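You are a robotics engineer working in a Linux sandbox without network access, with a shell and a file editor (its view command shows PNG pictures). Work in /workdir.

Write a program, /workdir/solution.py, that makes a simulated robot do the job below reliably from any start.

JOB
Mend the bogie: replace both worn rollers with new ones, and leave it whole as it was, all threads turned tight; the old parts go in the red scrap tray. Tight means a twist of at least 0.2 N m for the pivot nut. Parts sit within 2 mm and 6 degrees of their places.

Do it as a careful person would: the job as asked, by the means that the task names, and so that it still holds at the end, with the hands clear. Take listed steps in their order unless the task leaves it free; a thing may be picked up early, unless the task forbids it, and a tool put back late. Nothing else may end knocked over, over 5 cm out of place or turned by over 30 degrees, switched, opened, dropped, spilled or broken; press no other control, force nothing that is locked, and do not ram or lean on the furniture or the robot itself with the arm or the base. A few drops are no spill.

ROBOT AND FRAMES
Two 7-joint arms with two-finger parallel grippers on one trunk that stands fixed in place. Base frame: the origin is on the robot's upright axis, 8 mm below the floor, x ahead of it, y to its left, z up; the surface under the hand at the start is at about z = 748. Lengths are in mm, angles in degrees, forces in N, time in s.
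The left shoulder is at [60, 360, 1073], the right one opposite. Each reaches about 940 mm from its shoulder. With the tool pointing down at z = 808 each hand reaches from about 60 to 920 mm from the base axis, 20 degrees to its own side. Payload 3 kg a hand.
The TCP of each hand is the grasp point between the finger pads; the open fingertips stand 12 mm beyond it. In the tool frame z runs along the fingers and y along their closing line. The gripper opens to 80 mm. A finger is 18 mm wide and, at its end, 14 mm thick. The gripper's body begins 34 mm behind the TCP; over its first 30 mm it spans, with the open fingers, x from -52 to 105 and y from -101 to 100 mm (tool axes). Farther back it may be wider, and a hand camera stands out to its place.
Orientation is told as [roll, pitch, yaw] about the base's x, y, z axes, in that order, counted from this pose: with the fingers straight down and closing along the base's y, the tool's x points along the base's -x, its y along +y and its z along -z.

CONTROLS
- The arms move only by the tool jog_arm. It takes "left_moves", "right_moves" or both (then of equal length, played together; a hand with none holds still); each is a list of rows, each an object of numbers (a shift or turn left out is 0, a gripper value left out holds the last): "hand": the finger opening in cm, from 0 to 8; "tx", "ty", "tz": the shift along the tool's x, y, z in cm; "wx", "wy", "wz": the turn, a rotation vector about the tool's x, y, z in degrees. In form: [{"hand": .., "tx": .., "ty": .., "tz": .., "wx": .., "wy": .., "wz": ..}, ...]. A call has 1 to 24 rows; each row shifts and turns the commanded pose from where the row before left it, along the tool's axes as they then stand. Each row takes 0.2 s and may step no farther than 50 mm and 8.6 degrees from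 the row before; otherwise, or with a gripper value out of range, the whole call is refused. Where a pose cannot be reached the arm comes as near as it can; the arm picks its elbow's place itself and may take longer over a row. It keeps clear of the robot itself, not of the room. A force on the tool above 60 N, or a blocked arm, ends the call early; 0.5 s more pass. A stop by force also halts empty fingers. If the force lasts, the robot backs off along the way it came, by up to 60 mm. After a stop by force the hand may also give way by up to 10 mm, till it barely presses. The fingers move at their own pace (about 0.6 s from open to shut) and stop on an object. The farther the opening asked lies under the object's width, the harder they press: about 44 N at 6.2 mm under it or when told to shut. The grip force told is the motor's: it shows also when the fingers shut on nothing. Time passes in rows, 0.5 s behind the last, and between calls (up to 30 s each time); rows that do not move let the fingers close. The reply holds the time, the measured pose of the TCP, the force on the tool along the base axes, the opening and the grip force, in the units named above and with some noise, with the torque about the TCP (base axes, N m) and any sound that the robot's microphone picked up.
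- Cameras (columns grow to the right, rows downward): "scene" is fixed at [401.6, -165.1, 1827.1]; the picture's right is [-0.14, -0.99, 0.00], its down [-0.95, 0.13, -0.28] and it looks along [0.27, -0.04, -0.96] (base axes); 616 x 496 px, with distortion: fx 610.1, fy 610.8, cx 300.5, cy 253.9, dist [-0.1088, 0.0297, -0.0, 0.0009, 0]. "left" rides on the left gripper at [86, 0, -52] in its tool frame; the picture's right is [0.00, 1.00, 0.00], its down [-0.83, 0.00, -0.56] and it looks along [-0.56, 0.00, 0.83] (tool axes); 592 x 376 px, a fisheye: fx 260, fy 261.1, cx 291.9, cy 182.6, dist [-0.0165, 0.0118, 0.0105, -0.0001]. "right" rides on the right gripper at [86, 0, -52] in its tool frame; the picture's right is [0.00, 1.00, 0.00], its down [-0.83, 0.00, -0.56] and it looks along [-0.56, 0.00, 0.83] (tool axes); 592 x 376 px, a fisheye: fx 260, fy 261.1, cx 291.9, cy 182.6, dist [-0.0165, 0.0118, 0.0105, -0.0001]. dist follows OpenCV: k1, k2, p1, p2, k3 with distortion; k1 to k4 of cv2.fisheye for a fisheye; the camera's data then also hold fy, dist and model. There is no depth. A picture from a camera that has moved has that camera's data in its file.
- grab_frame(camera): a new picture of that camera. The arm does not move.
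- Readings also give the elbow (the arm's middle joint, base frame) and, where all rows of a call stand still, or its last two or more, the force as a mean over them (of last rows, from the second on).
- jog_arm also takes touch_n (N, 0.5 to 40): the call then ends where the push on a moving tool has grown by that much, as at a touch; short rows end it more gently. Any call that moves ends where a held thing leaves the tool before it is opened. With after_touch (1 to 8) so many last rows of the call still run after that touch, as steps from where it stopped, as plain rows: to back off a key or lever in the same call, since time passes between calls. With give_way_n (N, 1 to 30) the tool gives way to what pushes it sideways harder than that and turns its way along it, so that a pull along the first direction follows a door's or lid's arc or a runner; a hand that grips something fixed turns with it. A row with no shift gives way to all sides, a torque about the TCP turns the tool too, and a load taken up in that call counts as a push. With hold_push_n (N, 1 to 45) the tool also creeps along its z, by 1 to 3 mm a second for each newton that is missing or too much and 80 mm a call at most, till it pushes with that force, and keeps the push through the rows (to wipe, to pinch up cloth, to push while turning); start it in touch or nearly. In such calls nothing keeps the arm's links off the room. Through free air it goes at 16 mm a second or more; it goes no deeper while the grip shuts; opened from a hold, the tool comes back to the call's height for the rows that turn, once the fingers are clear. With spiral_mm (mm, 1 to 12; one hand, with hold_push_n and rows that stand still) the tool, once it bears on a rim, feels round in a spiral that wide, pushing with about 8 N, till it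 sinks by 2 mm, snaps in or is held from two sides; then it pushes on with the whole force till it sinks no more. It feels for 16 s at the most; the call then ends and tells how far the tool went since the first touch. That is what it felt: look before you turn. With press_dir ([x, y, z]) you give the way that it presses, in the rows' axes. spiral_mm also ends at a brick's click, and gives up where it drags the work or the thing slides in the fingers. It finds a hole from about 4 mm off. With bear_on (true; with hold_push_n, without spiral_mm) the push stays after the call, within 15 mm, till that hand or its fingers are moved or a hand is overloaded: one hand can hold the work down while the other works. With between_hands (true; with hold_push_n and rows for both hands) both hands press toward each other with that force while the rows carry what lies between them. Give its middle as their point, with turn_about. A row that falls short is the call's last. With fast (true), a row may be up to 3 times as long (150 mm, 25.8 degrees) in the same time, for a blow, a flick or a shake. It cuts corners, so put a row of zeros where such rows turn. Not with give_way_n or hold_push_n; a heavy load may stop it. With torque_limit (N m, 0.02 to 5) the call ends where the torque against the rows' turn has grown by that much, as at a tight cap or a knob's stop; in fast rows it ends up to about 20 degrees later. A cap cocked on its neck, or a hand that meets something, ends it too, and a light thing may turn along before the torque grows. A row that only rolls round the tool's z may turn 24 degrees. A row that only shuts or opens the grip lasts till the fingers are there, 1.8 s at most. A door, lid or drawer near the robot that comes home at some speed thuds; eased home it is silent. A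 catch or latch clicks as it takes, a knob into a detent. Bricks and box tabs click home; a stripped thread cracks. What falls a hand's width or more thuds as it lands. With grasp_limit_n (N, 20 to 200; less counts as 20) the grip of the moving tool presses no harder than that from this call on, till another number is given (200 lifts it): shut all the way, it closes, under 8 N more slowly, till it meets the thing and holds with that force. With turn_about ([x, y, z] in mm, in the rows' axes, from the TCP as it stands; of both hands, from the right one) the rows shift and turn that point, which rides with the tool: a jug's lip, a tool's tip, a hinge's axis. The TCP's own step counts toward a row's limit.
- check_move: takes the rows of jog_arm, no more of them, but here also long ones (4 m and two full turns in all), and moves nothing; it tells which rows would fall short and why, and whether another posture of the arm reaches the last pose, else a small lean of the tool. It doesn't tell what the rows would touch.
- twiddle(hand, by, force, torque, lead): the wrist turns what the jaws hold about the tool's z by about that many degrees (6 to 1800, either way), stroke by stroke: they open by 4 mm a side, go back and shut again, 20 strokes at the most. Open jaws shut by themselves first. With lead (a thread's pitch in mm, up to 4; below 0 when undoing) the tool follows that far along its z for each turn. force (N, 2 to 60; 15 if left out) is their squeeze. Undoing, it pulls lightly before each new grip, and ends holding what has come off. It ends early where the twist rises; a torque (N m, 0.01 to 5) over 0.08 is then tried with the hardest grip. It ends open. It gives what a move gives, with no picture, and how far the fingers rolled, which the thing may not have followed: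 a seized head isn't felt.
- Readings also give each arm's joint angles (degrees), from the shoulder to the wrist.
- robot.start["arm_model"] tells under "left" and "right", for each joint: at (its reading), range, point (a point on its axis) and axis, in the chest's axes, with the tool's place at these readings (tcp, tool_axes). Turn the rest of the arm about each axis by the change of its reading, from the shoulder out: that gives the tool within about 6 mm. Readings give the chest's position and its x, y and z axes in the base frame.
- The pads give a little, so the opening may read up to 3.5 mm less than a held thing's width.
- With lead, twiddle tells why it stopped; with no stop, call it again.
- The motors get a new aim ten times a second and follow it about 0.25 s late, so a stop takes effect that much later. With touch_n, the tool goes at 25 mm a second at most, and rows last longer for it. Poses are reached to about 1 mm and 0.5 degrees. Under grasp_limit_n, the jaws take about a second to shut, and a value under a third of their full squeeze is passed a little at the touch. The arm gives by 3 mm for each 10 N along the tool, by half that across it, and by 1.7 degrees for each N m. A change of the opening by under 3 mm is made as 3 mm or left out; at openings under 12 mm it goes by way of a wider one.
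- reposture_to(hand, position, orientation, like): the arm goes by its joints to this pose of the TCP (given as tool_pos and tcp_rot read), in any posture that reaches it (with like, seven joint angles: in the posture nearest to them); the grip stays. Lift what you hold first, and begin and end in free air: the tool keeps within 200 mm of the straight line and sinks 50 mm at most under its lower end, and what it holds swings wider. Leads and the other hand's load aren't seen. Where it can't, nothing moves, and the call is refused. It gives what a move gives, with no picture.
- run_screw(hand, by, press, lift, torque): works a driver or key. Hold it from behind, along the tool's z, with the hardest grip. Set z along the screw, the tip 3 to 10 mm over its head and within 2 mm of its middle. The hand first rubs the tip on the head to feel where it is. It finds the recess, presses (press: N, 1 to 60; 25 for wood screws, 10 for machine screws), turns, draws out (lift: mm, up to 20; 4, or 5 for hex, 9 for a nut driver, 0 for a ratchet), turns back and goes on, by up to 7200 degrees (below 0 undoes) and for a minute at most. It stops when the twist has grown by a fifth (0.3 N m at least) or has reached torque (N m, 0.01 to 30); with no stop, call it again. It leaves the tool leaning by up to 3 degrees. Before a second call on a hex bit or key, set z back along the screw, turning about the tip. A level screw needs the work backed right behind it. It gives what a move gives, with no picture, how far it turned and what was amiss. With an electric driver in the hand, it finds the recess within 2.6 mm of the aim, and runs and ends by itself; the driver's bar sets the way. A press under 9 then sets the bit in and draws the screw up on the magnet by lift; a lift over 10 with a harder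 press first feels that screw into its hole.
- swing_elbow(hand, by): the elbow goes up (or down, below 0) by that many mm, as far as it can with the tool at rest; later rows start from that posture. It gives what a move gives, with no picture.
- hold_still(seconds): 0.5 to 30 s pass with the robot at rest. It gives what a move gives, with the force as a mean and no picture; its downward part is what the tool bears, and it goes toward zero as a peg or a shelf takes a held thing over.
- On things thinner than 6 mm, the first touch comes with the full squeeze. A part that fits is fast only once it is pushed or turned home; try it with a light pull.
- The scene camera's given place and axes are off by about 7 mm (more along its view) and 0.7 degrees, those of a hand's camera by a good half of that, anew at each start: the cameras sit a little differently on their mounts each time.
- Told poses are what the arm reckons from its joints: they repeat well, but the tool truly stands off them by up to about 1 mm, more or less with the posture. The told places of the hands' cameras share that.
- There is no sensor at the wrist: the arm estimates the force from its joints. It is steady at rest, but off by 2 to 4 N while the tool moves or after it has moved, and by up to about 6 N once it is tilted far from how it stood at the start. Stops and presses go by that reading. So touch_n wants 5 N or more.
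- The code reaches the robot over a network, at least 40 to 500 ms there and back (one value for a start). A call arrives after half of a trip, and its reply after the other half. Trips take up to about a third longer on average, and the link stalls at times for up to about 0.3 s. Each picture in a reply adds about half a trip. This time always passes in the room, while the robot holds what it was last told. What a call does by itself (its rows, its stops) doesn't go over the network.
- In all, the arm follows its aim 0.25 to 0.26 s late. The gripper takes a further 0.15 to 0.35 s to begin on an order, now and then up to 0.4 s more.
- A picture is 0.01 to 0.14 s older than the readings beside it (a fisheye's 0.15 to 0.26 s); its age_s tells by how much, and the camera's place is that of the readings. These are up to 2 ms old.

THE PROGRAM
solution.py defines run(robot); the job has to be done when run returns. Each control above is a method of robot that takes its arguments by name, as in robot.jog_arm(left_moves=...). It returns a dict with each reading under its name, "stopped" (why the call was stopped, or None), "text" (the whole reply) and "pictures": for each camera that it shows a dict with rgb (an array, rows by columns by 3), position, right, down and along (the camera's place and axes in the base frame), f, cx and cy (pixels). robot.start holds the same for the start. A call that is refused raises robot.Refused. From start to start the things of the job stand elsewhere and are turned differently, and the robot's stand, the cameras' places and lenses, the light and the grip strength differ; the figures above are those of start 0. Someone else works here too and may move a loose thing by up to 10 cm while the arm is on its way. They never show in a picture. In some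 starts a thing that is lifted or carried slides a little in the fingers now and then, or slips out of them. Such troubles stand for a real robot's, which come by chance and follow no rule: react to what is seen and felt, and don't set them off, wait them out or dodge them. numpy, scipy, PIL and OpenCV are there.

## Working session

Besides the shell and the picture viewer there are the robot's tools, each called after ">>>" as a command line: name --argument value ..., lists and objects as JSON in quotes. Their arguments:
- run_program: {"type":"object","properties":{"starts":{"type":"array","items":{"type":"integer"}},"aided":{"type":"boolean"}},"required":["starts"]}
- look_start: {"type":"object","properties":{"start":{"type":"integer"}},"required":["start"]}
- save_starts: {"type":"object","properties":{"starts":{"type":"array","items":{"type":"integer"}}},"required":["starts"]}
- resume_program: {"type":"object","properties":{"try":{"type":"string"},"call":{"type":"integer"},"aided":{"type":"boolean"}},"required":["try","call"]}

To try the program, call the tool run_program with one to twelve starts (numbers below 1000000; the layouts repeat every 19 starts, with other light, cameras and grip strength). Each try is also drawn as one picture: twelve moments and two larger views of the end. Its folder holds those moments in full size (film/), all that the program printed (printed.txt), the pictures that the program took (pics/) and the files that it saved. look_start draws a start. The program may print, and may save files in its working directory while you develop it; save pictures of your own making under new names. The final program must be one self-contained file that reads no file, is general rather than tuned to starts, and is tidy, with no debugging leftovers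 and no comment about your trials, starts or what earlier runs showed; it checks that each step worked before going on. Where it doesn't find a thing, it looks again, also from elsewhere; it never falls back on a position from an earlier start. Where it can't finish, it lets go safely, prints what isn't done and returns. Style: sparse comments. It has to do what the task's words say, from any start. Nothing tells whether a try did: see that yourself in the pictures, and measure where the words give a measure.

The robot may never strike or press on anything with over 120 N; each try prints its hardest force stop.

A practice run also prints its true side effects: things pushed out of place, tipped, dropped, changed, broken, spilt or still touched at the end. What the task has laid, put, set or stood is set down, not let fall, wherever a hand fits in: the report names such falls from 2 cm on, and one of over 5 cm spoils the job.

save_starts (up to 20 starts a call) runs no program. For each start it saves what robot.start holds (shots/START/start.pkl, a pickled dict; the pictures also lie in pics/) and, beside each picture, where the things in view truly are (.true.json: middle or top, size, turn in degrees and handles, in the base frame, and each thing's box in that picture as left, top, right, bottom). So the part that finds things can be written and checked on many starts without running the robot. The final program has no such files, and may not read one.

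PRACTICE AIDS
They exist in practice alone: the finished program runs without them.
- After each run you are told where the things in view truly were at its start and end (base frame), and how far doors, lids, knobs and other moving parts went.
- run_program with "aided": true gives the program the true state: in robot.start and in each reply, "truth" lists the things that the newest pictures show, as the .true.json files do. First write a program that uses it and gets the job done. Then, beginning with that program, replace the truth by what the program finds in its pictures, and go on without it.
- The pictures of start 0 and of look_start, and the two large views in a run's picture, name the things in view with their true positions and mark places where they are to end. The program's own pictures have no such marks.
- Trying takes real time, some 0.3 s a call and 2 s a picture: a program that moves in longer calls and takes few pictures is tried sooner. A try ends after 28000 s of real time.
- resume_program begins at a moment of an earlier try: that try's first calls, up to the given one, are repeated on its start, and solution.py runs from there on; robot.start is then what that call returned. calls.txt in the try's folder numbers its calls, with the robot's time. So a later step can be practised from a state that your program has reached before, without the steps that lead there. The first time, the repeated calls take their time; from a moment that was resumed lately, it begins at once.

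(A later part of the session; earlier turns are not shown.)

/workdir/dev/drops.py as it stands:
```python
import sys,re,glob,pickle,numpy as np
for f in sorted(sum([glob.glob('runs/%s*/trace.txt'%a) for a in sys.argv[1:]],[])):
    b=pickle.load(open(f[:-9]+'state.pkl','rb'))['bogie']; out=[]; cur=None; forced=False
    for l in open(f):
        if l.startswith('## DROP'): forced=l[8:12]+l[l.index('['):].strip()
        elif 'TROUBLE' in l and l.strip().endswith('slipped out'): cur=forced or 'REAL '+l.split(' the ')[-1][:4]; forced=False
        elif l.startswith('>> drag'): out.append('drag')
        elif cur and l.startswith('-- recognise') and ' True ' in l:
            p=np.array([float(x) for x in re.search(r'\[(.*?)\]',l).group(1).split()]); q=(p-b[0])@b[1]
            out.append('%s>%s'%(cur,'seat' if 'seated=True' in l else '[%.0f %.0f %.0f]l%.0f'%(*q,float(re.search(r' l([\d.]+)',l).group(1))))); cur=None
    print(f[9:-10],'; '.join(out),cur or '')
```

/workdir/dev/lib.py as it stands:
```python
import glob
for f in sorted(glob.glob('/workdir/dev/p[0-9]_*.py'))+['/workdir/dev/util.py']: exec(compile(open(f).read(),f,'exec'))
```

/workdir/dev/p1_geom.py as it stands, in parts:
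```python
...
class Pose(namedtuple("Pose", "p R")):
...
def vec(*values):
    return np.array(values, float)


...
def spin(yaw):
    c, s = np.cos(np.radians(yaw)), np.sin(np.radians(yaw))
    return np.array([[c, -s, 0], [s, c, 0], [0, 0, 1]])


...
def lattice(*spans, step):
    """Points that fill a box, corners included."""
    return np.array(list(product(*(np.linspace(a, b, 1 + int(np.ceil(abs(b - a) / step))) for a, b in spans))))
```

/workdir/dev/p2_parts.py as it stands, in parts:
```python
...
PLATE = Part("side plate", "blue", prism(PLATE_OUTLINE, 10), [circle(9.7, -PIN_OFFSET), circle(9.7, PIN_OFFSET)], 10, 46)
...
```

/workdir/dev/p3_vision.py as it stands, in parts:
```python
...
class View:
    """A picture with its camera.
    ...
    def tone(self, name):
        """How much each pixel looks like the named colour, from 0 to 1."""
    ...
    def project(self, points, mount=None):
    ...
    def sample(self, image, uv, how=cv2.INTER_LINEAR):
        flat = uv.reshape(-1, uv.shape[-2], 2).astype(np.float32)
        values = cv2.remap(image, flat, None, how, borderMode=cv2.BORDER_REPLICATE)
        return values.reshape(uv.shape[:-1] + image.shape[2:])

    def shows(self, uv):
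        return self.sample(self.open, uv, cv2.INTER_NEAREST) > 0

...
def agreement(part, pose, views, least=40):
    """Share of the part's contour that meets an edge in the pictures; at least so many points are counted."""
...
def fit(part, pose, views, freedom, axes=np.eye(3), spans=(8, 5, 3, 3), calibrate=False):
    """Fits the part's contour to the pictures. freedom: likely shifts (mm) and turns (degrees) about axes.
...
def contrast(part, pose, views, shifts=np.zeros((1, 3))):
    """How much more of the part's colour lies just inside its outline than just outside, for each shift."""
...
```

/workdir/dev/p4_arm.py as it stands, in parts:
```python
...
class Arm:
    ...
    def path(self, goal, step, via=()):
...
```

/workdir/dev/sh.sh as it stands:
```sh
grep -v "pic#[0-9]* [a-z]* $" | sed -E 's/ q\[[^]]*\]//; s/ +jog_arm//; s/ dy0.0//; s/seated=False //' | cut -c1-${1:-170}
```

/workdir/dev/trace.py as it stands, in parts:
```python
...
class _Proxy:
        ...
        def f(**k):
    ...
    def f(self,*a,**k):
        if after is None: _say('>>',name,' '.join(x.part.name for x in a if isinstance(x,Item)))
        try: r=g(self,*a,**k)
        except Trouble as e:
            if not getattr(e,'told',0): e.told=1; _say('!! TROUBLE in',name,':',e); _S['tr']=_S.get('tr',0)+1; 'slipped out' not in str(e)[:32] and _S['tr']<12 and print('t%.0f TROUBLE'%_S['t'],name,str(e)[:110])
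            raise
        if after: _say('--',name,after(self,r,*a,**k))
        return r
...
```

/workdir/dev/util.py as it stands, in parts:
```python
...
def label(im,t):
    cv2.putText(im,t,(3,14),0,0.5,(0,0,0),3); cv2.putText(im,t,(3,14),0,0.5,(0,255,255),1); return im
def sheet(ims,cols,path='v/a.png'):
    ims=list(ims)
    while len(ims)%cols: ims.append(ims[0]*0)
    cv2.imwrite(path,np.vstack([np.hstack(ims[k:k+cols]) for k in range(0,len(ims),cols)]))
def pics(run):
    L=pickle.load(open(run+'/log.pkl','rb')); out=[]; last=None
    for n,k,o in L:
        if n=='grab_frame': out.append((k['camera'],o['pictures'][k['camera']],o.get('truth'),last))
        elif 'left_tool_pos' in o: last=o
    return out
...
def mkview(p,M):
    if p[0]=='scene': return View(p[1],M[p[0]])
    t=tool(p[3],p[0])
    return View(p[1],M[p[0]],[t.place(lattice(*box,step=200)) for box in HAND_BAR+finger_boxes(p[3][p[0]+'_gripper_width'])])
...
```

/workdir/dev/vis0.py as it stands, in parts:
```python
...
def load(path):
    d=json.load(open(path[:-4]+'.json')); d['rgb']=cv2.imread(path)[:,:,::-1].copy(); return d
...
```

>>> run_program --starts '[41,37,43,44,45,46,47,48,49,50,51,52]' --aided true

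```text
start 41: the program ran to its end; ended at 892 s after 309 calls; force stops 0; side effects: none; picture: runs/029_start41/film.png
truly, at the start (base frame, mm): side plate middle [778.0, 70.0, 841.0], turned -84.0 degrees; new roller middle [620.0, 100.0, 767.0], turned 15.0 degrees; new roller middle [671.0, 337.0, 767.0], turned 16.0 degrees; pivot nut middle [778.0, 70.0, 854.0], turned -84.0 degrees; worn roller middle [773.0, 118.0, 805.0], turned -84.0 degrees; worn roller middle [782.0, 22.0, 805.0], turned -84.0 degrees; red scrap tray top [814.0, -148.0, 741.0], turned -84.0 degrees
truly, at the end (base frame, mm): side plate middle [778.0, 69.0, 841.0], turned -85.0 degrees; new roller middle [773.0, 118.0, 805.0], turned 96.0 degrees; new roller middle [782.0, 22.0, 805.0], turned -23.0 degrees; pivot nut middle [778.0, 70.0, 854.0], turned -50.0 degrees; worn roller middle [770.0, -90.0, 771.0], turned -39.0 degrees; worn roller middle [819.0, -202.0, 771.0], turned -84.0 degrees; red scrap tray top [814.0, -148.0, 741.0], turned -84.0 degrees
t438 TROUBLE follow the new roller is no longer where it was
The bogie is mended.

start 37: the program ran to its end; ended at 768 s after 251 calls; force stops 0; side effects: none; picture: runs/029_start37/film.png
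truly, at the start (base frame, mm): side plate middle [772.0, -219.0, 844.0], turned -95.0 degrees; new roller middle [770.0, -64.0, 770.0], turned -120.0 degrees; new roller middle [836.0, 40.0, 770.0], turned 162.0 degrees; pivot nut middle [772.0, -219.0, 858.0], turned 138.0 degrees; worn roller middle [776.0, -171.0, 808.0], turned -95.0 degrees; worn roller middle [767.0, -267.0, 808.0], turned -95.0 degrees; red scrap tray top [767.0, -439.0, 744.0], turned -95.0 degrees
truly, at the end (base frame, mm): side plate middle [772.0, -219.0, 844.0], turned -95.0 degrees; new roller middle [777.0, -171.0, 808.0], turned -96.0 degrees; new roller middle [768.0, -266.0, 808.0], turned -160.0 degrees; pivot nut middle [772.0, -219.0, 857.0], turned 73.0 degrees; worn roller middle [773.0, -388.0, 774.0], turned -125.0 degrees; worn roller middle [759.0, -492.0, 774.0], turned -5.0 degrees; red scrap tray top [767.0, -439.0, 744.0], turned -95.0 degrees; red steel tray middle [767.0, -439.0, 758.0], turned -95.0 degrees
The bogie is mended.

start 43: the program ran to its end; ended at 750 s after 259 calls; force stops 0; side effects: none; picture: runs/029_start43/film.png
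truly, at the start (base frame, mm): side plate middle [762.0, -30.0, 843.0], turned -93.0 degrees; new roller middle [846.0, 232.0, 769.0], turned -14.0 degrees; new roller middle [715.0, 267.0, 769.0], turned -160.0 degrees; pivot nut middle [762.0, -30.0, 860.0], turned -172.0 degrees; worn roller middle [764.0, 18.0, 807.0], turned -93.0 degrees; worn roller middle [759.0, -78.0, 807.0], turned -93.0 degrees; red scrap tray top [766.0, -250.0, 743.0], turned -93.0 degrees; red steel tray middle [766.0, -250.0, 757.0], turned -93.0 degrees
truly, at the end (base frame, mm): side plate middle [762.0, -30.0, 843.0], turned -93.0 degrees; new roller middle [764.0, 18.0, 807.0], turned -62.0 degrees; new roller middle [759.0, -78.0, 807.0], turned 167.0 degrees; pivot nut middle [762.0, -30.0, 856.0], turned 124.0 degrees; worn roller middle [770.0, -199.0, 773.0], turned -108.0 degrees; worn roller middle [765.0, -303.0, 773.0], turned -78.0 degrees; red scrap tray top [766.0, -250.0, 743.0], turned -93.0 degrees
The bogie is mended.

start 44: the program ran to its end; ended at 794 s after 265 calls; force stops 0; side effects: none; picture: runs/029_start44/film.png
truly, at the start (base frame, mm): side plate middle [747.0, 51.0, 835.0], turned -86.0 degrees; new roller middle [763.0, 249.0, 761.0], turned -11.0 degrees; new roller middle [635.0, 297.0, 761.0], turned -10.0 degrees; pivot nut middle [747.0, 51.0, 849.0], turned 81.0 degrees; worn roller middle [743.0, 99.0, 799.0], turned -86.0 degrees; worn roller middle [750.0, 3.0, 799.0], turned -86.0 degrees; red scrap tray top [776.0, -167.0, 735.0], turned -86.0 degrees; red steel tray middle [776.0, -167.0, 749.0], turned -86.0 degrees
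truly, at the end (base frame, mm): side plate middle [746.0, 51.0, 835.0], turned -86.0 degrees; new roller middle [744.0, 99.0, 799.0], turned -37.0 degrees; new roller middle [750.0, 3.0, 799.0], turned -51.0 degrees; pivot nut middle [747.0, 51.0, 848.0], turned -103.0 degrees; worn roller middle [773.0, -114.0, 765.0], turned -71.0 degrees; worn roller middle [781.0, -220.0, 765.0], turned -56.0 degrees; red scrap tray top [776.0, -167.0, 735.0], turned -86.0 degrees
t453 TROUBLE follow the side plate is no longer where it was
The bogie is mended.

start 45: the program ran to its end; ended at 783 s after 281 calls; force stops 0; side effects: none; picture: runs/029_start45/film.png
truly, at the start (base frame, mm): side plate middle [762.0, 68.0, 840.0], turned -87.0 degrees; new roller middle [852.0, 252.0, 766.0], turned 73.0 degrees; new roller middle [781.0, 410.0, 766.0], turned -165.0 degrees; pivot nut middle [762.0, 68.0, 853.0], turned -87.0 degrees; worn roller middle [760.0, 116.0, 804.0], turned -87.0 degrees; worn roller middle [764.0, 20.0, 804.0], turned -87.0 degrees; red scrap tray top [787.0, -151.0, 740.0], turned -87.0 degrees; red steel tray middle [787.0, -151.0, 754.0], turned -87.0 degrees
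truly, at the end (base frame, mm): side plate middle [762.0, 68.0, 840.0], turned -88.0 degrees; new roller middle [760.0, 116.0, 804.0], turned 30.0 degrees; new roller middle [764.0, 20.0, 804.0], turned 138.0 degrees; pivot nut middle [762.0, 68.0, 853.0], turned -41.0 degrees; worn roller middle [787.0, -100.0, 770.0], turned 168.0 degrees; worn roller middle [790.0, -206.0, 770.0], turned -72.0 degrees; red scrap tray top [787.0, -151.0, 740.0], turned -87.0 degrees
t377 TROUBLE follow the worn roller is no longer where it was
The bogie is mended.

start 46: the program ran to its end; ended at 706 s after 260 calls; force stops 0; side effects: none; picture: runs/029_start46/film.png
truly, at the start (base frame, mm): side plate middle [769.0, -121.0, 853.0], turned -93.0 degrees; new roller middle [827.0, 204.0, 779.0], turned 91.0 degrees; new roller middle [615.0, -39.0, 779.0], turned -13.0 degrees; pivot nut middle [769.0, -121.0, 869.0], turned -168.0 degrees; worn roller middle [771.0, -73.0, 817.0], turned -93.0 degrees; worn roller middle [766.0, -169.0, 817.0], turned -93.0 degrees; red scrap tray top [773.0, -341.0, 753.0], turned -93.0 degrees
truly, at the end (base frame, mm): side plate middle [769.0, -121.0, 853.0], turned -93.0 degrees; new roller middle [766.0, -169.0, 817.0], turned 90.0 degrees; new roller middle [771.0, -73.0, 817.0], turned 14.0 degrees; pivot nut middle [769.0, -121.0, 865.0], turned 129.0 degrees; worn roller middle [776.0, -288.0, 783.0], turned -123.0 degrees; worn roller middle [771.0, -394.0, 783.0], turned 72.0 degrees; red scrap tray top [773.0, -341.0, 753.0], turned -93.0 degrees; red steel tray middle [773.0, -341.0, 767.0], turned -93.0 degrees
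The bogie is mended.

start 47: the program ran to its end; ended at 657 s after 234 calls; force stops 0; side effects: none; picture: runs/029_start47/film.png
truly, at the start (base frame, mm): side plate middle [776.0, -106.0, 835.0], turned -90.0 degrees; new roller middle [853.0, 126.0, 761.0], turned 106.0 degrees; new roller middle [668.0, -16.0, 761.0], turned -92.0 degrees; pivot nut middle [776.0, -106.0, 851.0], turned -169.0 degrees; worn roller middle [775.0, -58.0, 799.0], turned -90.0 degrees; worn roller middle [776.0, -154.0, 799.0], turned -90.0 degrees; red scrap tray top [791.0, -326.0, 735.0], turned -90.0 degrees; red steel tray middle [791.0, -326.0, 749.0], turned -90.0 degrees
truly, at the end (base frame, mm): side plate middle [776.0, -106.0, 835.0], turned -90.0 degrees; new roller middle [776.0, -59.0, 799.0], turned 62.0 degrees; new roller middle [776.0, -154.0, 799.0], turned -167.0 degrees; pivot nut middle [776.0, -106.0, 847.0], turned 131.0 degrees; worn roller middle [792.0, -274.0, 765.0], turned -120.0 degrees; worn roller middle [791.0, -378.0, 765.0], turned 1.0 degrees; red scrap tray top [791.0, -326.0, 735.0], turned -90.0 degrees
The bogie is mended.

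start 48: the program ran to its end; ended at 726 s after 282 calls; force stops 0; side effects: none; picture: runs/029_start48/film.png
truly, at the start (base frame, mm): side plate middle [797.0, -102.0, 853.0], turned -96.0 degrees; new roller middle [655.0, -99.0, 779.0], turned 64.0 degrees; new roller middle [738.0, 141.0, 779.0], turned 61.0 degrees; pivot nut middle [797.0, -102.0, 870.0], turned -106.0 degrees; worn roller middle [802.0, -54.0, 817.0], turned -96.0 degrees; worn roller middle [792.0, -149.0, 817.0], turned -96.0 degrees; red scrap tray top [788.0, -322.0, 753.0], turned -96.0 degrees; red steel tray middle [788.0, -322.0, 767.0], turned -96.0 degrees
truly, at the end (base frame, mm): side plate middle [797.0, -102.0, 853.0], turned -97.0 degrees; new roller middle [802.0, -54.0, 817.0], turned 73.0 degrees; new roller middle [791.0, -150.0, 817.0], turned 69.0 degrees; pivot nut middle [797.0, -102.0, 866.0], turned 180.0 degrees; worn roller middle [794.0, -271.0, 783.0], turned -112.0 degrees; worn roller middle [782.0, -374.0, 783.0], turned -81.0 degrees; red scrap tray top [788.0, -322.0, 753.0], turned -96.0 degrees
The bogie is mended.

start 49: the program ran to its end; ended at 673 s after 239 calls; force stops 0; side effects: none; picture: runs/029_start49/film.png
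truly, at the start (base frame, mm): side plate middle [760.0, -116.0, 839.0], turned -94.0 degrees; new roller middle [651.0, -13.0, 765.0], turned -66.0 degrees; new roller middle [764.0, 181.0, 765.0], turned 65.0 degrees; pivot nut middle [760.0, -116.0, 854.0], turned -16.0 degrees; worn roller middle [764.0, -69.0, 803.0], turned -94.0 degrees; worn roller middle [756.0, -164.0, 803.0], turned -94.0 degrees; red scrap tray top [758.0, -337.0, 739.0], turned -94.0 degrees
truly, at the end (base frame, mm): side plate middle [760.0, -116.0, 839.0], turned -95.0 degrees; new roller middle [756.0, -164.0, 803.0], turned -41.0 degrees; new roller middle [764.0, -69.0, 803.0], turned 31.0 degrees; pivot nut middle [760.0, -116.0, 851.0], turned 135.0 degrees; worn roller middle [762.0, -284.0, 769.0], turned -125.0 degrees; worn roller middle [754.0, -389.0, 769.0], turned -4.0 degrees; red scrap tray top [758.0, -337.0, 739.0], turned -94.0 degrees; red steel tray middle [758.0, -337.0, 753.0], turned -94.0 degrees
The bogie is mended.

start 50: the program ran to its end; ended at 726 s after 266 calls; force stops 0; side effects: none; picture: runs/029_start50/film.png
truly, at the start (base frame, mm): side plate middle [768.0, -54.0, 851.0], turned -87.0 degrees; new roller middle [756.0, 102.0, 777.0], turned 79.0 degrees; new roller middle [749.0, 262.0, 777.0], turned 144.0 degrees; pivot nut middle [768.0, -54.0, 867.0], turned 78.0 degrees; worn roller middle [766.0, -6.0, 815.0], turned -87.0 degrees; worn roller middle [770.0, -102.0, 815.0], turned -87.0 degrees; red scrap tray top [793.0, -273.0, 751.0], turned -87.0 degrees; red steel tray middle [793.0, -273.0, 765.0], turned -87.0 degrees
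truly, at the end (base frame, mm): side plate middle [768.0, -54.0, 851.0], turned -88.0 degrees; new roller middle [766.0, -6.0, 815.0], turned 67.0 degrees; new roller middle [770.0, -102.0, 815.0], turned 101.0 degrees; pivot nut middle [768.0, -54.0, 864.0], turned -162.0 degrees; worn roller middle [792.0, -221.0, 781.0], turned -117.0 degrees; worn roller middle [798.0, -324.0, 781.0], turned -73.0 degrees; red scrap tray top [794.0, -273.0, 751.0], turned -87.0 degrees
The bogie is mended.

start 51: the program ran to its end; ended at 95 s after 54 calls; force stops 0; side effects: none; picture: runs/029_start51/film.png
truly, at the start (base frame, mm): side plate middle [768.0, -119.0, 839.0], turned -97.0 degrees; new roller middle [866.0, -32.0, 765.0], turned -17.0 degrees; new roller middle [710.0, 183.0, 765.0], turned -158.0 degrees; pivot nut middle [768.0, -119.0, 854.0], turned 64.0 degrees; worn roller middle [773.0, -71.0, 803.0], turned -97.0 degrees; worn roller middle [762.0, -167.0, 803.0], turned -97.0 degrees; red scrap tray top [757.0, -339.0, 739.0], turned -97.0 degrees
truly, at the end (base frame, mm): side plate middle [768.0, -119.0, 839.0], turned -97.0 degrees; new roller middle [866.0, -32.0, 765.0], turned -17.0 degrees; new roller middle [710.0, 183.0, 765.0], turned -158.0 degrees; pivot nut middle [768.0, -119.0, 854.0], turned 64.0 degrees; worn roller middle [773.0, -71.0, 803.0], turned -97.0 degrees; worn roller middle [762.0, -167.0, 803.0], turned -97.0 degrees; red scrap tray top [757.0, -339.0, 739.0], turned -97.0 degrees; red steel tray middle [757.0, -339.0, 753.0], turned -97.0 degrees
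t92 TROUBLE survey the bogie cannot be found
Stopped because the bogie cannot be found. Not done: find the bogie and the parts; take off the nut and the side plate; put the worn rollers in the tray; fit the new rollers and the side plate; fit the nut and turn it tight; check the scrap tray.

start 52: the program ran to its end; ended at 787 s after 254 calls; force stops 0; side effects: none; picture: runs/029_start52/film.png
truly, at the start (base frame, mm): side plate middle [757.0, -96.0, 853.0], turned -94.0 degrees; new roller middle [846.0, 51.0, 779.0], turned -41.0 degrees; new roller middle [619.0, -12.0, 779.0], turned 90.0 degrees; pivot nut middle [757.0, -96.0, 869.0], turned 91.0 degrees; worn roller middle [761.0, -48.0, 817.0], turned -94.0 degrees; worn roller middle [754.0, -144.0, 817.0], turned -94.0 degrees; red scrap tray top [757.0, -316.0, 753.0], turned -94.0 degrees; red steel tray middle [757.0, -316.0, 767.0], turned -94.0 degrees
truly, at the end (base frame, mm): side plate middle [757.0, -96.0, 853.0], turned -94.0 degrees; new roller middle [761.0, -48.0, 817.0], turned -75.0 degrees; new roller middle [754.0, -144.0, 817.0], turned -34.0 degrees; pivot nut middle [757.0, -96.0, 865.0], turned -166.0 degrees; worn roller middle [761.0, -264.0, 783.0], turned -126.0 degrees; worn roller middle [730.0, -367.0, 783.0], turned 12.0 degrees; red scrap tray top [757.0, -316.0, 753.0], turned -94.0 degrees; red steel tray middle [757.0, -316.0, 767.0], turned -94.0 degrees
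t405 TROUBLE follow the side plate is no longer where it was
The bogie is mended.
```

```bash
cd /workdir; python3 dev/drops.py 029 2>&1 | tail -14; head -30 runs/029_start51/trace.txt | sh dev/sh.sh 130; cat > dev/t.py <<'E'
import sys; sys.path.insert(0,'dev')
from lib import *
ps=pics('runs/029_start51'); M={'left':np.zeros(6),'right':np.zeros(6)}
true=Pose(vec(768,-119,839),spin(83)); ims=[]
for p in [ps[k] for k in (0,1,3,4)]:
    v=mkview(p,M); f=fit(PLATE,true,[v],[10,10,6,0,0,5],spans=(20,14,8,5,3)); print(p[0],agreement(PLATE,f,[v]),contrast(PLATE,f,[v]),f.p)
    ims+=[np.ascontiguousarray(v.lens['rgb'][:,:,::-1]),cv2.cvtColor((v.tone('blue')*255).astype(np.uint8),cv2.COLOR_GRAY2BGR)]
sheet(ims,2)
E
python3 dev/t.py
```

```text
start37 REAL new >[119 32 30]l0 
start41  
start43  
start44  
start45  
start46 REAL new >[197 42 30]l0 
start47  
start48 REAL side>[34 146 5]l0 
start49  
start50  
start51  
start52  
>> survey 
1 t2 r [480.1 -400.3 1080.0] [0.1 0.0 0.0] w80.0 F[0 0 -1]  
2 t3 l [560.2 260.0 1110.3] [0.0 -14.8 -14.9] w80.0 F[-1 0 -0]  
3   pic#0 left side plate [768 -119 839] y-97 t0; new roller [866 -32 765] y-17 t0; new roller [710 183 765] y-158 t0; pivot nut [
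4 t6 l [479.8 400.2 1079.1] [0.2 -0.2 -0.1] w80.0 F[-2 -1 -0]  
5 t8 r [560.0 -259.5 1109.8] [0.0 -15.0 15.0] w80.0 F[0 2 -1]  
7 t11 r [480.0 -401.2 1080.3] [0.2 0.1 0.2] w80.0 F[1 1 -2]  
8 t14 l [720.2 -83.1 986.3] [-0.1 -20.0 -33.7] w80.0 F[0 1 1]  
9 t16 l [720.5 -82.9 985.5] [-0.1 -20.0 -33.7] w80.0 F[-0 1 -0]  
10   pic#2 left wheel leaflet [1044 -262 868] y-97 t0
11 t18 l [752.2 -80.0 948.3] [0.3 -20.0 -69.1] w80.0 F[-3 -1 1]  
12 t19 l [752.6 -79.6 934.3] [-0.1 -20.1 -68.9] w80.0 F[-1 0 -2]  
14 t21 l [752.5 -79.4 947.6] [-0.1 -20.1 -68.9] w80.0 F[-1 1 -1]  
15 t25 l [480.4 400.5 1080.0] [-0.1 0.1 -0.1] w80.0 F[-2 2 1]  
16 t28 r [742.6 -122.6 974.6] [-0.1 -9.8 18.8] w80.0 F[2 0 -0]  
-- measure_bogie None mounts [0.00 0.00 0.00 0.00 0.00 0.00] [0.00 0.00 0.00 0.00 0.00 0.00]
18 t31 r [481.4 -401.6 1078.5] [0.0 -0.3 0.4] w80.0 F[0 -1 -1]  
19 t34 l [620.8 170.2 1110.1] [0.0 -15.1 10.1] w80.0 F[-2 1 0]  
21 t36 l [479.5 400.8 1079.7] [0.0 0.1 -0.1] w80.0 F[-1 0 -1]  
22 t39 r [621.1 -170.6 1111.3] [0.2 -15.1 -10.5] w80.0 F[1 2 -1]  
23 t40 r [620.1 -170.7 1109.9] [0.2 -15.1 -10.0] w80.0 F[1 0 -1]  
25 t43 r [479.9 -399.9 1080.6] [-0.3 0.0 0.3] w80.0 F[1 1 0]  
26 t47 l [725.6 -86.7 981.2] [-0.1 -20.2 -33.7] w80.0 F[0 2 -0]  
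27 t48 l [725.7 -88.7 980.0] [0.1 -20.0 -34.1] w80.0 F[-1 1 0]  
left 0.7839506172839507 [0.76] [ 769.16 -118.37  830.46]
right 0.3395061728395062 [0.21] [ 766.27 -107.76  834.39]
left 0.9135802469135802 [0.79] [ 769.72 -123.88  829.91]
right 0.12345679012345678 [0.03] [ 762.25 -113.09  838.52]
```

View /workdir/v/a.png

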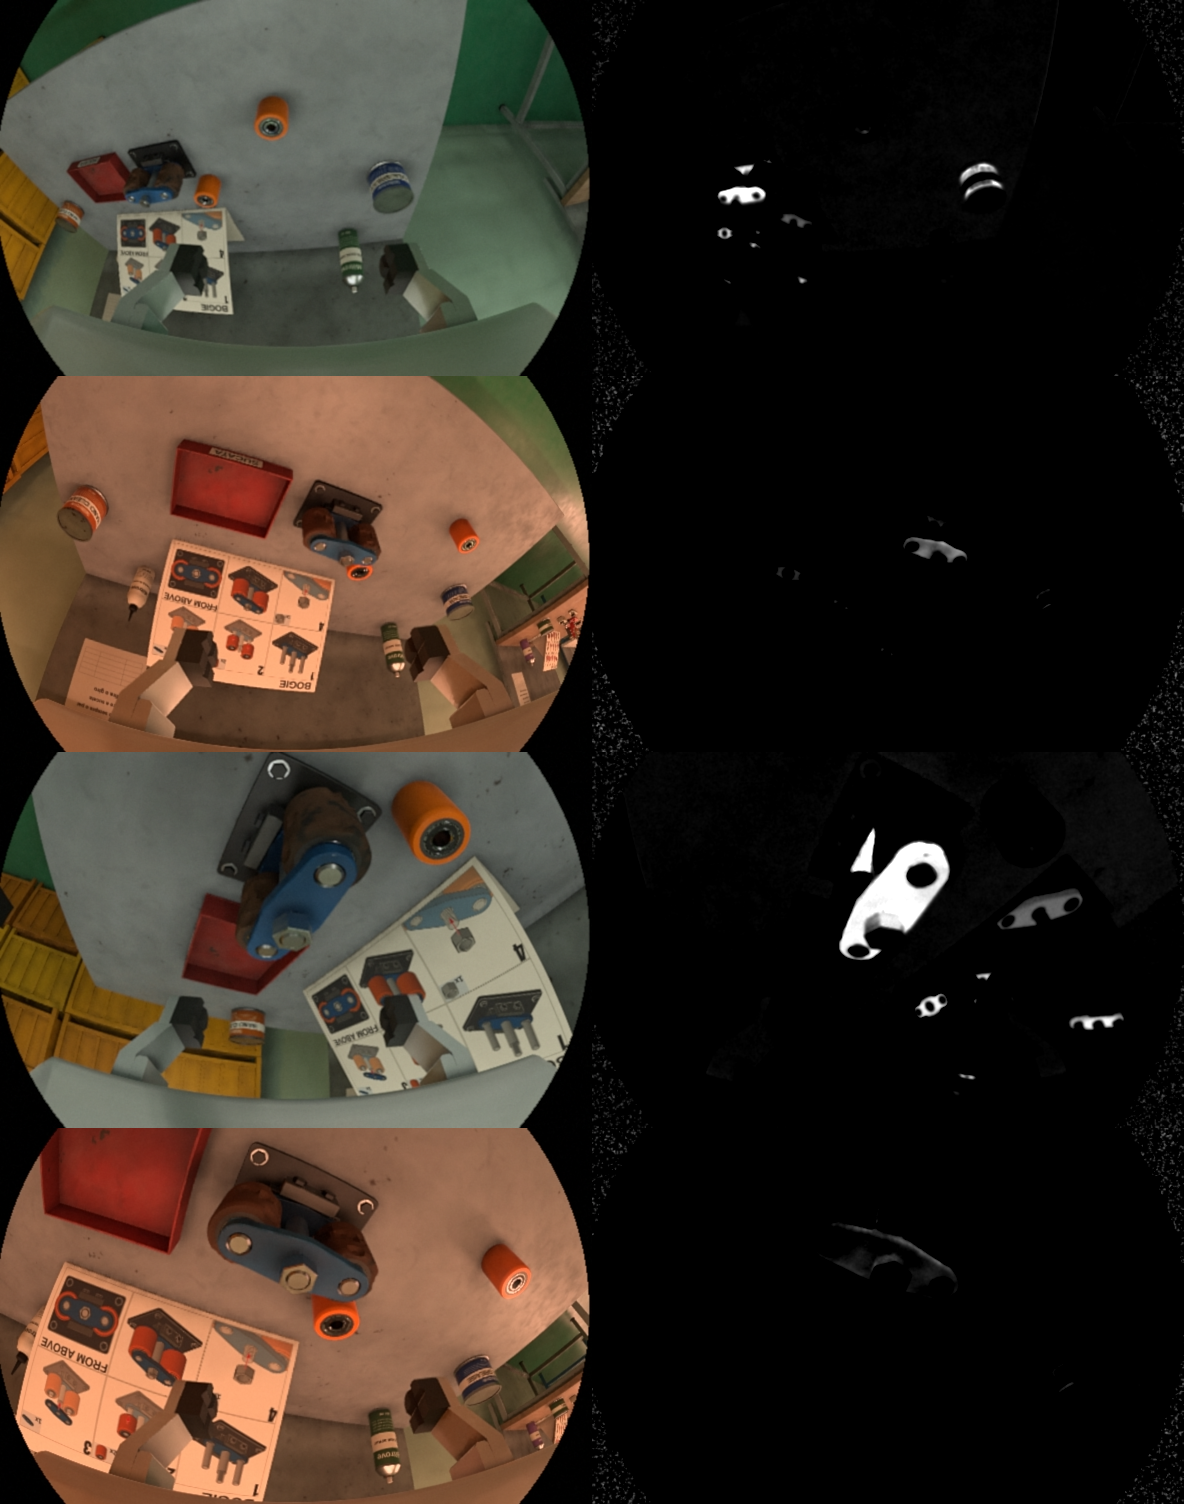

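>>> save_starts --starts '[100,101,102,103,104,105,106,107,108,109,110,111,112,113,114,115,116,117,118,119]'

```text
shots/100: start.pkl, pics/000_scene.true.json, pics/000_right.true.json, pics/000_left.true.json
shots/101: start.pkl, pics/000_scene.true.json, pics/000_right.true.json, pics/000_left.true.json
shots/102: start.pkl, pics/000_scene.true.json, pics/000_right.true.json, pics/000_left.true.json
shots/103: start.pkl, pics/000_scene.true.json, pics/000_right.true.json, pics/000_left.true.json
shots/104: start.pkl, pics/000_scene.true.json, pics/000_right.true.json, pics/000_left.true.json
shots/105: start.pkl, pics/000_scene.true.json, pics/000_right.true.json, pics/000_left.true.json
shots/106: start.pkl, pics/000_scene.true.json, pics/000_right.true.json, pics/000_left.true.json
shots/107: start.pkl, pics/000_scene.true.json, pics/000_right.true.json, pics/000_left.true.json
shots/108: start.pkl, pics/000_scene.true.json, pics/000_right.true.json, pics/000_left.true.json
shots/109: start.pkl, pics/000_scene.true.json, pics/000_right.true.json, pics/000_left.true.json
shots/110: start.pkl, pics/000_scene.true.json, pics/000_right.true.json, pics/000_left.true.json
shots/111: start.pkl, pics/000_scene.true.json, pics/000_right.true.json, pics/000_left.true.json
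shots/112: start.pkl, pics/000_scene.true.json, pics/000_right.true.json, pics/000_left.true.json
shots/113: start.pkl, pics/000_scene.true.json, pics/000_right.true.json, pics/000_left.true.json
shots/114: start.pkl, pics/000_scene.true.json, pics/000_right.true.json, pics/000_left.true.json
shots/115: start.pkl, pics/000_scene.true.json, pics/000_right.true.json, pics/000_left.true.json
shots/116: start.pkl, pics/000_scene.true.json, pics/000_right.true.json, pics/000_left.true.json
shots/117: start.pkl, pics/000_scene.true.json, pics/000_right.true.json, pics/000_left.true.json
shots/118: start.pkl, pics/000_scene.true.json, pics/000_right.true.json, pics/000_left.true.json
shots/119: start.pkl, pics/000_scene.true.json, pics/000_right.true.json, pics/000_left.true.json
```

```bash
cd /workdir; ls shots | tr '\n' ' '; du -sh shots runs; df -h . | tail -1
```

```text
0 1 10 100 101 102 103 104 105 106 107 108 109 11 110 111 112 113 114 115 116 117 118 119 12 13 14 15 16 17 18 2 3 4 5 6 7 8 9 124M	shots
6.5G	runs
/dev/vda        252G  8.1G   74G  10% /
```

>>> save_starts --starts '[120,121,122,123,124,125,126,127,128,129,130,131,132,133,134,135,136,137,138,139]'

```text
shots/120: start.pkl, pics/000_scene.true.json, pics/000_right.true.json, pics/000_left.true.json
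shots/121: start.pkl, pics/000_scene.true.json, pics/000_right.true.json, pics/000_left.true.json
shots/122: start.pkl, pics/000_scene.true.json, pics/000_right.true.json, pics/000_left.true.json
shots/123: start.pkl, pics/000_scene.true.json, pics/000_right.true.json, pics/000_left.true.json
shots/124: start.pkl, pics/000_scene.true.json, pics/000_right.true.json, pics/000_left.true.json
shots/125: start.pkl, pics/000_scene.true.json, pics/000_right.true.json, pics/000_left.true.json
shots/126: start.pkl, pics/000_scene.true.json, pics/000_right.true.json, pics/000_left.true.json
shots/127: start.pkl, pics/000_scene.true.json, pics/000_right.true.json, pics/000_left.true.json
shots/128: start.pkl, pics/000_scene.true.json, pics/000_right.true.json, pics/000_left.true.json
shots/129: start.pkl, pics/000_scene.true.json, pics/000_right.true.json, pics/000_left.true.json
shots/130: start.pkl, pics/000_scene.true.json, pics/000_right.true.json, pics/000_left.true.json
shots/131: start.pkl, pics/000_scene.true.json, pics/000_right.true.json, pics/000_left.true.json
shots/132: start.pkl, pics/000_scene.true.json, pics/000_right.true.json, pics/000_left.true.json
shots/133: start.pkl, pics/000_scene.true.json, pics/000_right.true.json, pics/000_left.true.json
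shots/134: start.pkl, pics/000_scene.true.json, pics/000_right.true.json, pics/000_left.true.json
shots/135: start.pkl, pics/000_scene.true.json, pics/000_right.true.json, pics/000_left.true.json
shots/136: start.pkl, pics/000_scene.true.json, pics/000_right.true.json, pics/000_left.true.json
shots/137: start.pkl, pics/000_scene.true.json, pics/000_right.true.json, pics/000_left.true.json
shots/138: start.pkl, pics/000_scene.true.json, pics/000_right.true.json, pics/000_left.true.json
shots/139: start.pkl, pics/000_scene.true.json, pics/000_right.true.json, pics/000_left.true.json
```

>>> save_starts --starts '[140,141,142,143,144,145,146,147,148,149,150,151,152,153,154,155,156,157,158,159]'

```text
shots/140: start.pkl, pics/000_scene.true.json, pics/000_right.true.json, pics/000_left.true.json
shots/141: start.pkl, pics/000_scene.true.json, pics/000_right.true.json, pics/000_left.true.json
shots/142: start.pkl, pics/000_scene.true.json, pics/000_right.true.json, pics/000_left.true.json
shots/143: start.pkl, pics/000_scene.true.json, pics/000_right.true.json, pics/000_left.true.json
shots/144: start.pkl, pics/000_scene.true.json, pics/000_right.true.json, pics/000_left.true.json
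shots/145: start.pkl, pics/000_scene.true.json, pics/000_right.true.json, pics/000_left.true.json
shots/146: start.pkl, pics/000_scene.true.json, pics/000_right.true.json, pics/000_left.true.json
shots/147: start.pkl, pics/000_scene.true.json, pics/000_right.true.json, pics/000_left.true.json
shots/148: start.pkl, pics/000_scene.true.json, pics/000_right.true.json, pics/000_left.true.json
shots/149: start.pkl, pics/000_scene.true.json, pics/000_right.true.json, pics/000_left.true.json
shots/150: start.pkl, pics/000_scene.true.json, pics/000_right.true.json, pics/000_left.true.json
shots/151: start.pkl, pics/000_scene.true.json, pics/000_right.true.json, pics/000_left.true.json
shots/152: start.pkl, pics/000_scene.true.json, pics/000_right.true.json, pics/000_left.true.json
shots/153: start.pkl, pics/000_scene.true.json, pics/000_right.true.json, pics/000_left.true.json
shots/154: start.pkl, pics/000_scene.true.json, pics/000_right.true.json, pics/000_left.true.json
shots/155: start.pkl, pics/000_scene.true.json, pics/000_right.true.json, pics/000_left.true.json
shots/156: start.pkl, pics/000_scene.true.json, pics/000_right.true.json, pics/000_left.true.json
shots/157: start.pkl, pics/000_scene.true.json, pics/000_right.true.json, pics/000_left.true.json
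shots/158: start.pkl, pics/000_scene.true.json, pics/000_right.true.json, pics/000_left.true.json
shots/159: start.pkl, pics/000_scene.true.json, pics/000_right.true.json, pics/000_left.true.json
```

>>> save_starts --starts '[160,161,162,163,164,165,166,167,168,169,170,171,172,173,174,175,176,177,178,179]'

```text
shots/160: start.pkl, pics/000_scene.true.json, pics/000_right.true.json, pics/000_left.true.json
shots/161: start.pkl, pics/000_scene.true.json, pics/000_right.true.json, pics/000_left.true.json
shots/162: start.pkl, pics/000_scene.true.json, pics/000_right.true.json, pics/000_left.true.json
shots/163: start.pkl, pics/000_scene.true.json, pics/000_right.true.json, pics/000_left.true.json
shots/164: start.pkl, pics/000_scene.true.json, pics/000_right.true.json, pics/000_left.true.json
shots/165: start.pkl, pics/000_scene.true.json, pics/000_right.true.json, pics/000_left.true.json
shots/166: start.pkl, pics/000_scene.true.json, pics/000_right.true.json, pics/000_left.true.json
shots/167: start.pkl, pics/000_scene.true.json, pics/000_right.true.json, pics/000_left.true.json
shots/168: start.pkl, pics/000_scene.true.json, pics/000_right.true.json, pics/000_left.true.json
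shots/169: start.pkl, pics/000_scene.true.json, pics/000_right.true.json, pics/000_left.true.json
shots/170: start.pkl, pics/000_scene.true.json, pics/000_right.true.json, pics/000_left.true.json
shots/171: start.pkl, pics/000_scene.true.json, pics/000_right.true.json, pics/000_left.true.json
shots/172: start.pkl, pics/000_scene.true.json, pics/000_right.true.json, pics/000_left.true.json
shots/173: start.pkl, pics/000_scene.true.json, pics/000_right.true.json, pics/000_left.true.json
shots/174: start.pkl, pics/000_scene.true.json, pics/000_right.true.json, pics/000_left.true.json
shots/175: start.pkl, pics/000_scene.true.json, pics/000_right.true.json, pics/000_left.true.json
shots/176: start.pkl, pics/000_scene.true.json, pics/000_right.true.json, pics/000_left.true.json
shots/177: start.pkl, pics/000_scene.true.json, pics/000_right.true.json, pics/000_left.true.json
shots/178: start.pkl, pics/000_scene.true.json, pics/000_right.true.json, pics/000_left.true.json
shots/179: start.pkl, pics/000_scene.true.json, pics/000_right.true.json, pics/000_left.true.json
```

>>> save_starts --starts '[180,181,182,183,184,185,186,187,188,189,190,191,192,193,194,195,196,197,198,199]'

```text
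shots/180: start.pkl, pics/000_scene.true.json, pics/000_right.true.json, pics/000_left.true.json
shots/181: start.pkl, pics/000_scene.true.json, pics/000_right.true.json, pics/000_left.true.json
shots/182: start.pkl, pics/000_scene.true.json, pics/000_right.true.json, pics/000_left.true.json
shots/183: start.pkl, pics/000_scene.true.json, pics/000_right.true.json, pics/000_left.true.json
shots/184: start.pkl, pics/000_scene.true.json, pics/000_right.true.json, pics/000_left.true.json
shots/185: start.pkl, pics/000_scene.true.json, pics/000_right.true.json, pics/000_left.true.json
shots/186: start.pkl, pics/000_scene.true.json, pics/000_right.true.json, pics/000_left.true.json
shots/187: start.pkl, pics/000_scene.true.json, pics/000_right.true.json, pics/000_left.true.json
shots/188: start.pkl, pics/000_scene.true.json, pics/000_right.true.json, pics/000_left.true.json
shots/189: start.pkl, pics/000_scene.true.json, pics/000_right.true.json, pics/000_left.true.json
shots/190: start.pkl, pics/000_scene.true.json, pics/000_right.true.json, pics/000_left.true.json
shots/191: start.pkl, pics/000_scene.true.json, pics/000_right.true.json, pics/000_left.true.json
shots/192: start.pkl, pics/000_scene.true.json, pics/000_right.true.json, pics/000_left.true.json
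shots/193: start.pkl, pics/000_scene.true.json, pics/000_right.true.json, pics/000_left.true.json
shots/194: start.pkl, pics/000_scene.true.json, pics/000_right.true.json, pics/000_left.true.json
shots/195: start.pkl, pics/000_scene.true.json, pics/000_right.true.json, pics/000_left.true.json
shots/196: start.pkl, pics/000_scene.true.json, pics/000_right.true.json, pics/000_left.true.json
shots/197: start.pkl, pics/000_scene.true.json, pics/000_right.true.json, pics/000_left.true.json
shots/198: start.pkl, pics/000_scene.true.json, pics/000_right.true.json, pics/000_left.true.json
shots/199: start.pkl, pics/000_scene.true.json, pics/000_right.true.json, pics/000_left.true.json
```

>>> save_starts --starts '[200,201,202,203,204,205,206,207,208,209,210,211,212,213,214,215,216,217,218,51]'

```text
shots/200: start.pkl, pics/000_scene.true.json, pics/000_right.true.json, pics/000_left.true.json
shots/201: start.pkl, pics/000_scene.true.json, pics/000_right.true.json, pics/000_left.true.json
shots/202: start.pkl, pics/000_scene.true.json, pics/000_right.true.json, pics/000_left.true.json
shots/203: start.pkl, pics/000_scene.true.json, pics/000_right.true.json, pics/000_left.true.json
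shots/204: start.pkl, pics/000_scene.true.json, pics/000_right.true.json, pics/000_left.true.json
shots/205: start.pkl, pics/000_scene.true.json, pics/000_right.true.json, pics/000_left.true.json
shots/206: start.pkl, pics/000_scene.true.json, pics/000_right.true.json, pics/000_left.true.json
shots/207: start.pkl, pics/000_scene.true.json, pics/000_right.true.json, pics/000_left.true.json
shots/208: start.pkl, pics/000_scene.true.json, pics/000_right.true.json, pics/000_left.true.json
shots/209: start.pkl, pics/000_scene.true.json, pics/000_right.true.json, pics/000_left.true.json
shots/210: start.pkl, pics/000_scene.true.json, pics/000_right.true.json, pics/000_left.true.json
shots/211: start.pkl, pics/000_scene.true.json, pics/000_right.true.json, pics/000_left.true.json
shots/212: start.pkl, pics/000_scene.true.json, pics/000_right.true.json, pics/000_left.true.json
shots/213: start.pkl, pics/000_scene.true.json, pics/000_right.true.json, pics/000_left.true.json
shots/214: start.pkl, pics/000_scene.true.json, pics/000_right.true.json, pics/000_left.true.json
shots/215: start.pkl, pics/000_scene.true.json, pics/000_right.true.json, pics/000_left.true.json
shots/216: start.pkl, pics/000_scene.true.json, pics/000_right.true.json, pics/000_left.true.json
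shots/217: start.pkl, pics/000_scene.true.json, pics/000_right.true.json, pics/000_left.true.json
shots/218: start.pkl, pics/000_scene.true.json, pics/000_right.true.json, pics/000_left.true.json
shots/51: start.pkl, pics/000_scene.true.json, pics/000_right.true.json, pics/000_left.true.json
```

```bash
cd /workdir; cat > dev/cams.py <<'E'
import sys; sys.path.insert(0,'dev')
from lib import *
import os
rows=[]
for d in sorted(os.listdir('shots'),key=int):
    st=pickle.load(open(f'shots/{d}/start.pkl','rb'))
    for h in('left','right'):
        p=st['pictures'][h]; v=View(p,np.zeros(6)); uv=v.project(lattice((540,700),(-400,400),(740,740),step=8)); uv=uv[v.shows(uv)&(uv[:,1]<240)]
        if len(uv)<100: continue
        im=p['rgb'].astype(np.float32); x=v.sample(cv2.blur(im,(5,5)),uv); c=np.median(np.log((x[:,[0,2]]+.5)/(x[:,[1]]+.5)),0); L=np.median(x[:,1])
        g=im.mean(2); nz=np.median(np.abs(v.sample(g-cv2.GaussianBlur(g,(0,0),2),uv,cv2.INTER_NEAREST)))*1.48/L*100
        a=cv2.GaussianBlur(g,(0,0),0.6); b=cv2.GaussianBlur(g,(0,0),2); ga,gb=(np.hypot(*np.gradient(q))[40:330,100:490] for q in(a,b))
        rows.append((int(d),h[0],*c,L,nz,np.percentile(ga,99.7)/np.percentile(gb,99.7)))
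A=np.array([r[2:] for r in rows]); print(len(rows))
for k,n in enumerate(['r/g','b/g','level','noise%','sharp']):
    o=np.argsort(A[:,k]); print(n,np.percentile(A[:,k],[5,50,95]),' low:',' '.join('%d%s=%.2f'%(*rows[i][:2],A[i,k]) for i in o[:7]),' high:',' '.join('%d%s=%.2f'%(*rows[i][:2],A[i,k]) for i in o[-7:]))
E
python3 dev/cams.py
```

```text
278
r/g [-0.11 -0.03  0.05]  low: 130l=-0.15 113l=-0.15 122r=-0.14 189r=-0.14 127r=-0.13 142l=-0.13 176l=-0.13  high: 172l=0.06 147r=0.07 136r=0.08 169l=0.08 175r=0.08 112r=0.14 51r=0.35
b/g [-0.17 -0.08  0.  ]  low: 51r=-0.28 208l=-0.21 17r=-0.20 202r=-0.20 198r=-0.20 144r=-0.19 194l=-0.19  high: 188r=0.02 209l=0.02 190l=0.02 114r=0.02 116r=0.03 148r=0.03 164r=0.05
level [ 86.92 109.02 144.57]  low: 143l=78.14 121l=78.58 113l=81.14 178r=82.95 154r=82.96 149l=84.13 174l=84.27  high: 170r=154.74 188r=154.84 188l=156.70 158l=160.43 132l=163.32 165r=168.66 158r=176.52
noise% [0.81 1.27 2.12]  low: 129l=0.66 202l=0.67 13l=0.67 197r=0.67 180l=0.68 194l=0.71 102l=0.75  high: 184l=2.47 207r=2.55 143l=2.56 198r=2.56 182l=2.57 147r=2.61 209l=2.67
sharp [1.76 2.1  2.39]  low: 182l=1.64 102r=1.67 167r=1.68 137l=1.69 1r=1.69 111l=1.71 183r=1.71  high: 193l=2.44 200l=2.46 139l=2.48 108l=2.48 115l=2.49 127l=2.52 154l=2.58
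```

```bash
cd /workdir; cat > dev/t.py <<'E'
import sys; sys.path.insert(0,'dev')
from lib import *
ims=[]
for d,h in [(51,'right'),(112,'right'),(158,'right'),(143,'left'),(182,'left'),(164,'right')]:
    ims.append(label(cv2.resize(cv2.imread(f'shots/{d}/pics/000_{h}.png'),None,fx=.7,fy=.7),f'{d}{h}'))
sheet(ims,3)
for run in ['029_start51','029_start45','029_start46','029_start52']:
  for h in('left','right'):
    out=[]
    for p in pics('runs/'+run):
        if p[0]!=h: continue
        v=mkview(p,{h:np.zeros(6)}); uv=v.project(lattice((540,880),(-400,400),(740,740),step=8)); uv=uv[v.shows(uv)]
        x=v.sample(cv2.blur(p[1]['rgb'].astype(np.float32),(5,5)),uv); c=np.median(np.log((x[:,[0,2]]+.5)/(x[:,[1]]+.5)),0); w=p[1]['rgb'].mean((0,1))/v.rgb.mean((0,1))*100; out.append([*c,np.median(x[:,1]),*np.log(w[[0,2]]/w[1]),w[1]])
    print(run,h,len(out),*np.percentile(out,[0,50,100],axis=0).T)
E
python3 dev/t.py
```

```text
029_start51 left 9 [-0.05 -0.03 -0.03] [-0.08 -0.08 -0.07] [ 79.03  85.33 108.34] [-0.06 -0.04 -0.04] [-0.08 -0.08 -0.07] [ 94.    98.96 109.01]
029_start51 right 6 [0.35 0.36 0.36] [-0.29 -0.28 -0.28] [ 90.34 104.61 113.54] [-0.03  0.02  0.22] [-0.1  -0.    0.03] [48.   51.74 67.  ]
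029_start45 left 48 [-0.04 -0.03 -0.01] [-0.21 -0.19 -0.18] [68.21 83.79 97.64] [-0.04 -0.03 -0.02] [-0.2  -0.19 -0.19] [ 76.    89.   105.99]
029_start45 right 15 [-0.08 -0.07 -0.02] [-0.15 -0.09 -0.08] [52.81 89.19 97.67] [-0.08 -0.07 -0.06] [-0.1  -0.09 -0.09] [ 72.  91. 104.]
029_start46 left 10 [-0.11 -0.1  -0.1 ] [-0.06 -0.05 -0.04] [ 59.56  88.18 101.91] [-0.12 -0.11 -0.1 ] [-0.06 -0.05 -0.04] [ 67.01  95.99 101.99]
029_start46 right 48 [-0.06 -0.04 -0.01] [-0.07 -0.03 -0.02] [ 62.53  93.73 114.76] [-0.05 -0.04 -0.02] [-0.04 -0.03 -0.03] [ 71.  88. 103.]
029_start52 left 9 [-0.09 -0.06 -0.05] [-0.14 -0.13 -0.13] [ 62.9   86.41 122.83] [-0.09 -0.07 -0.06] [-0.15 -0.14 -0.13] [ 82.   113.01 127.  ]
029_start52 right 50 [-0.03 -0.01  0.34] [-0.39 -0.15 -0.14] [ 55.61 113.19 153.88] [-0.03 -0.01  0.03] [-0.18 -0.15 -0.15] [ 75. 112. 130.]
```

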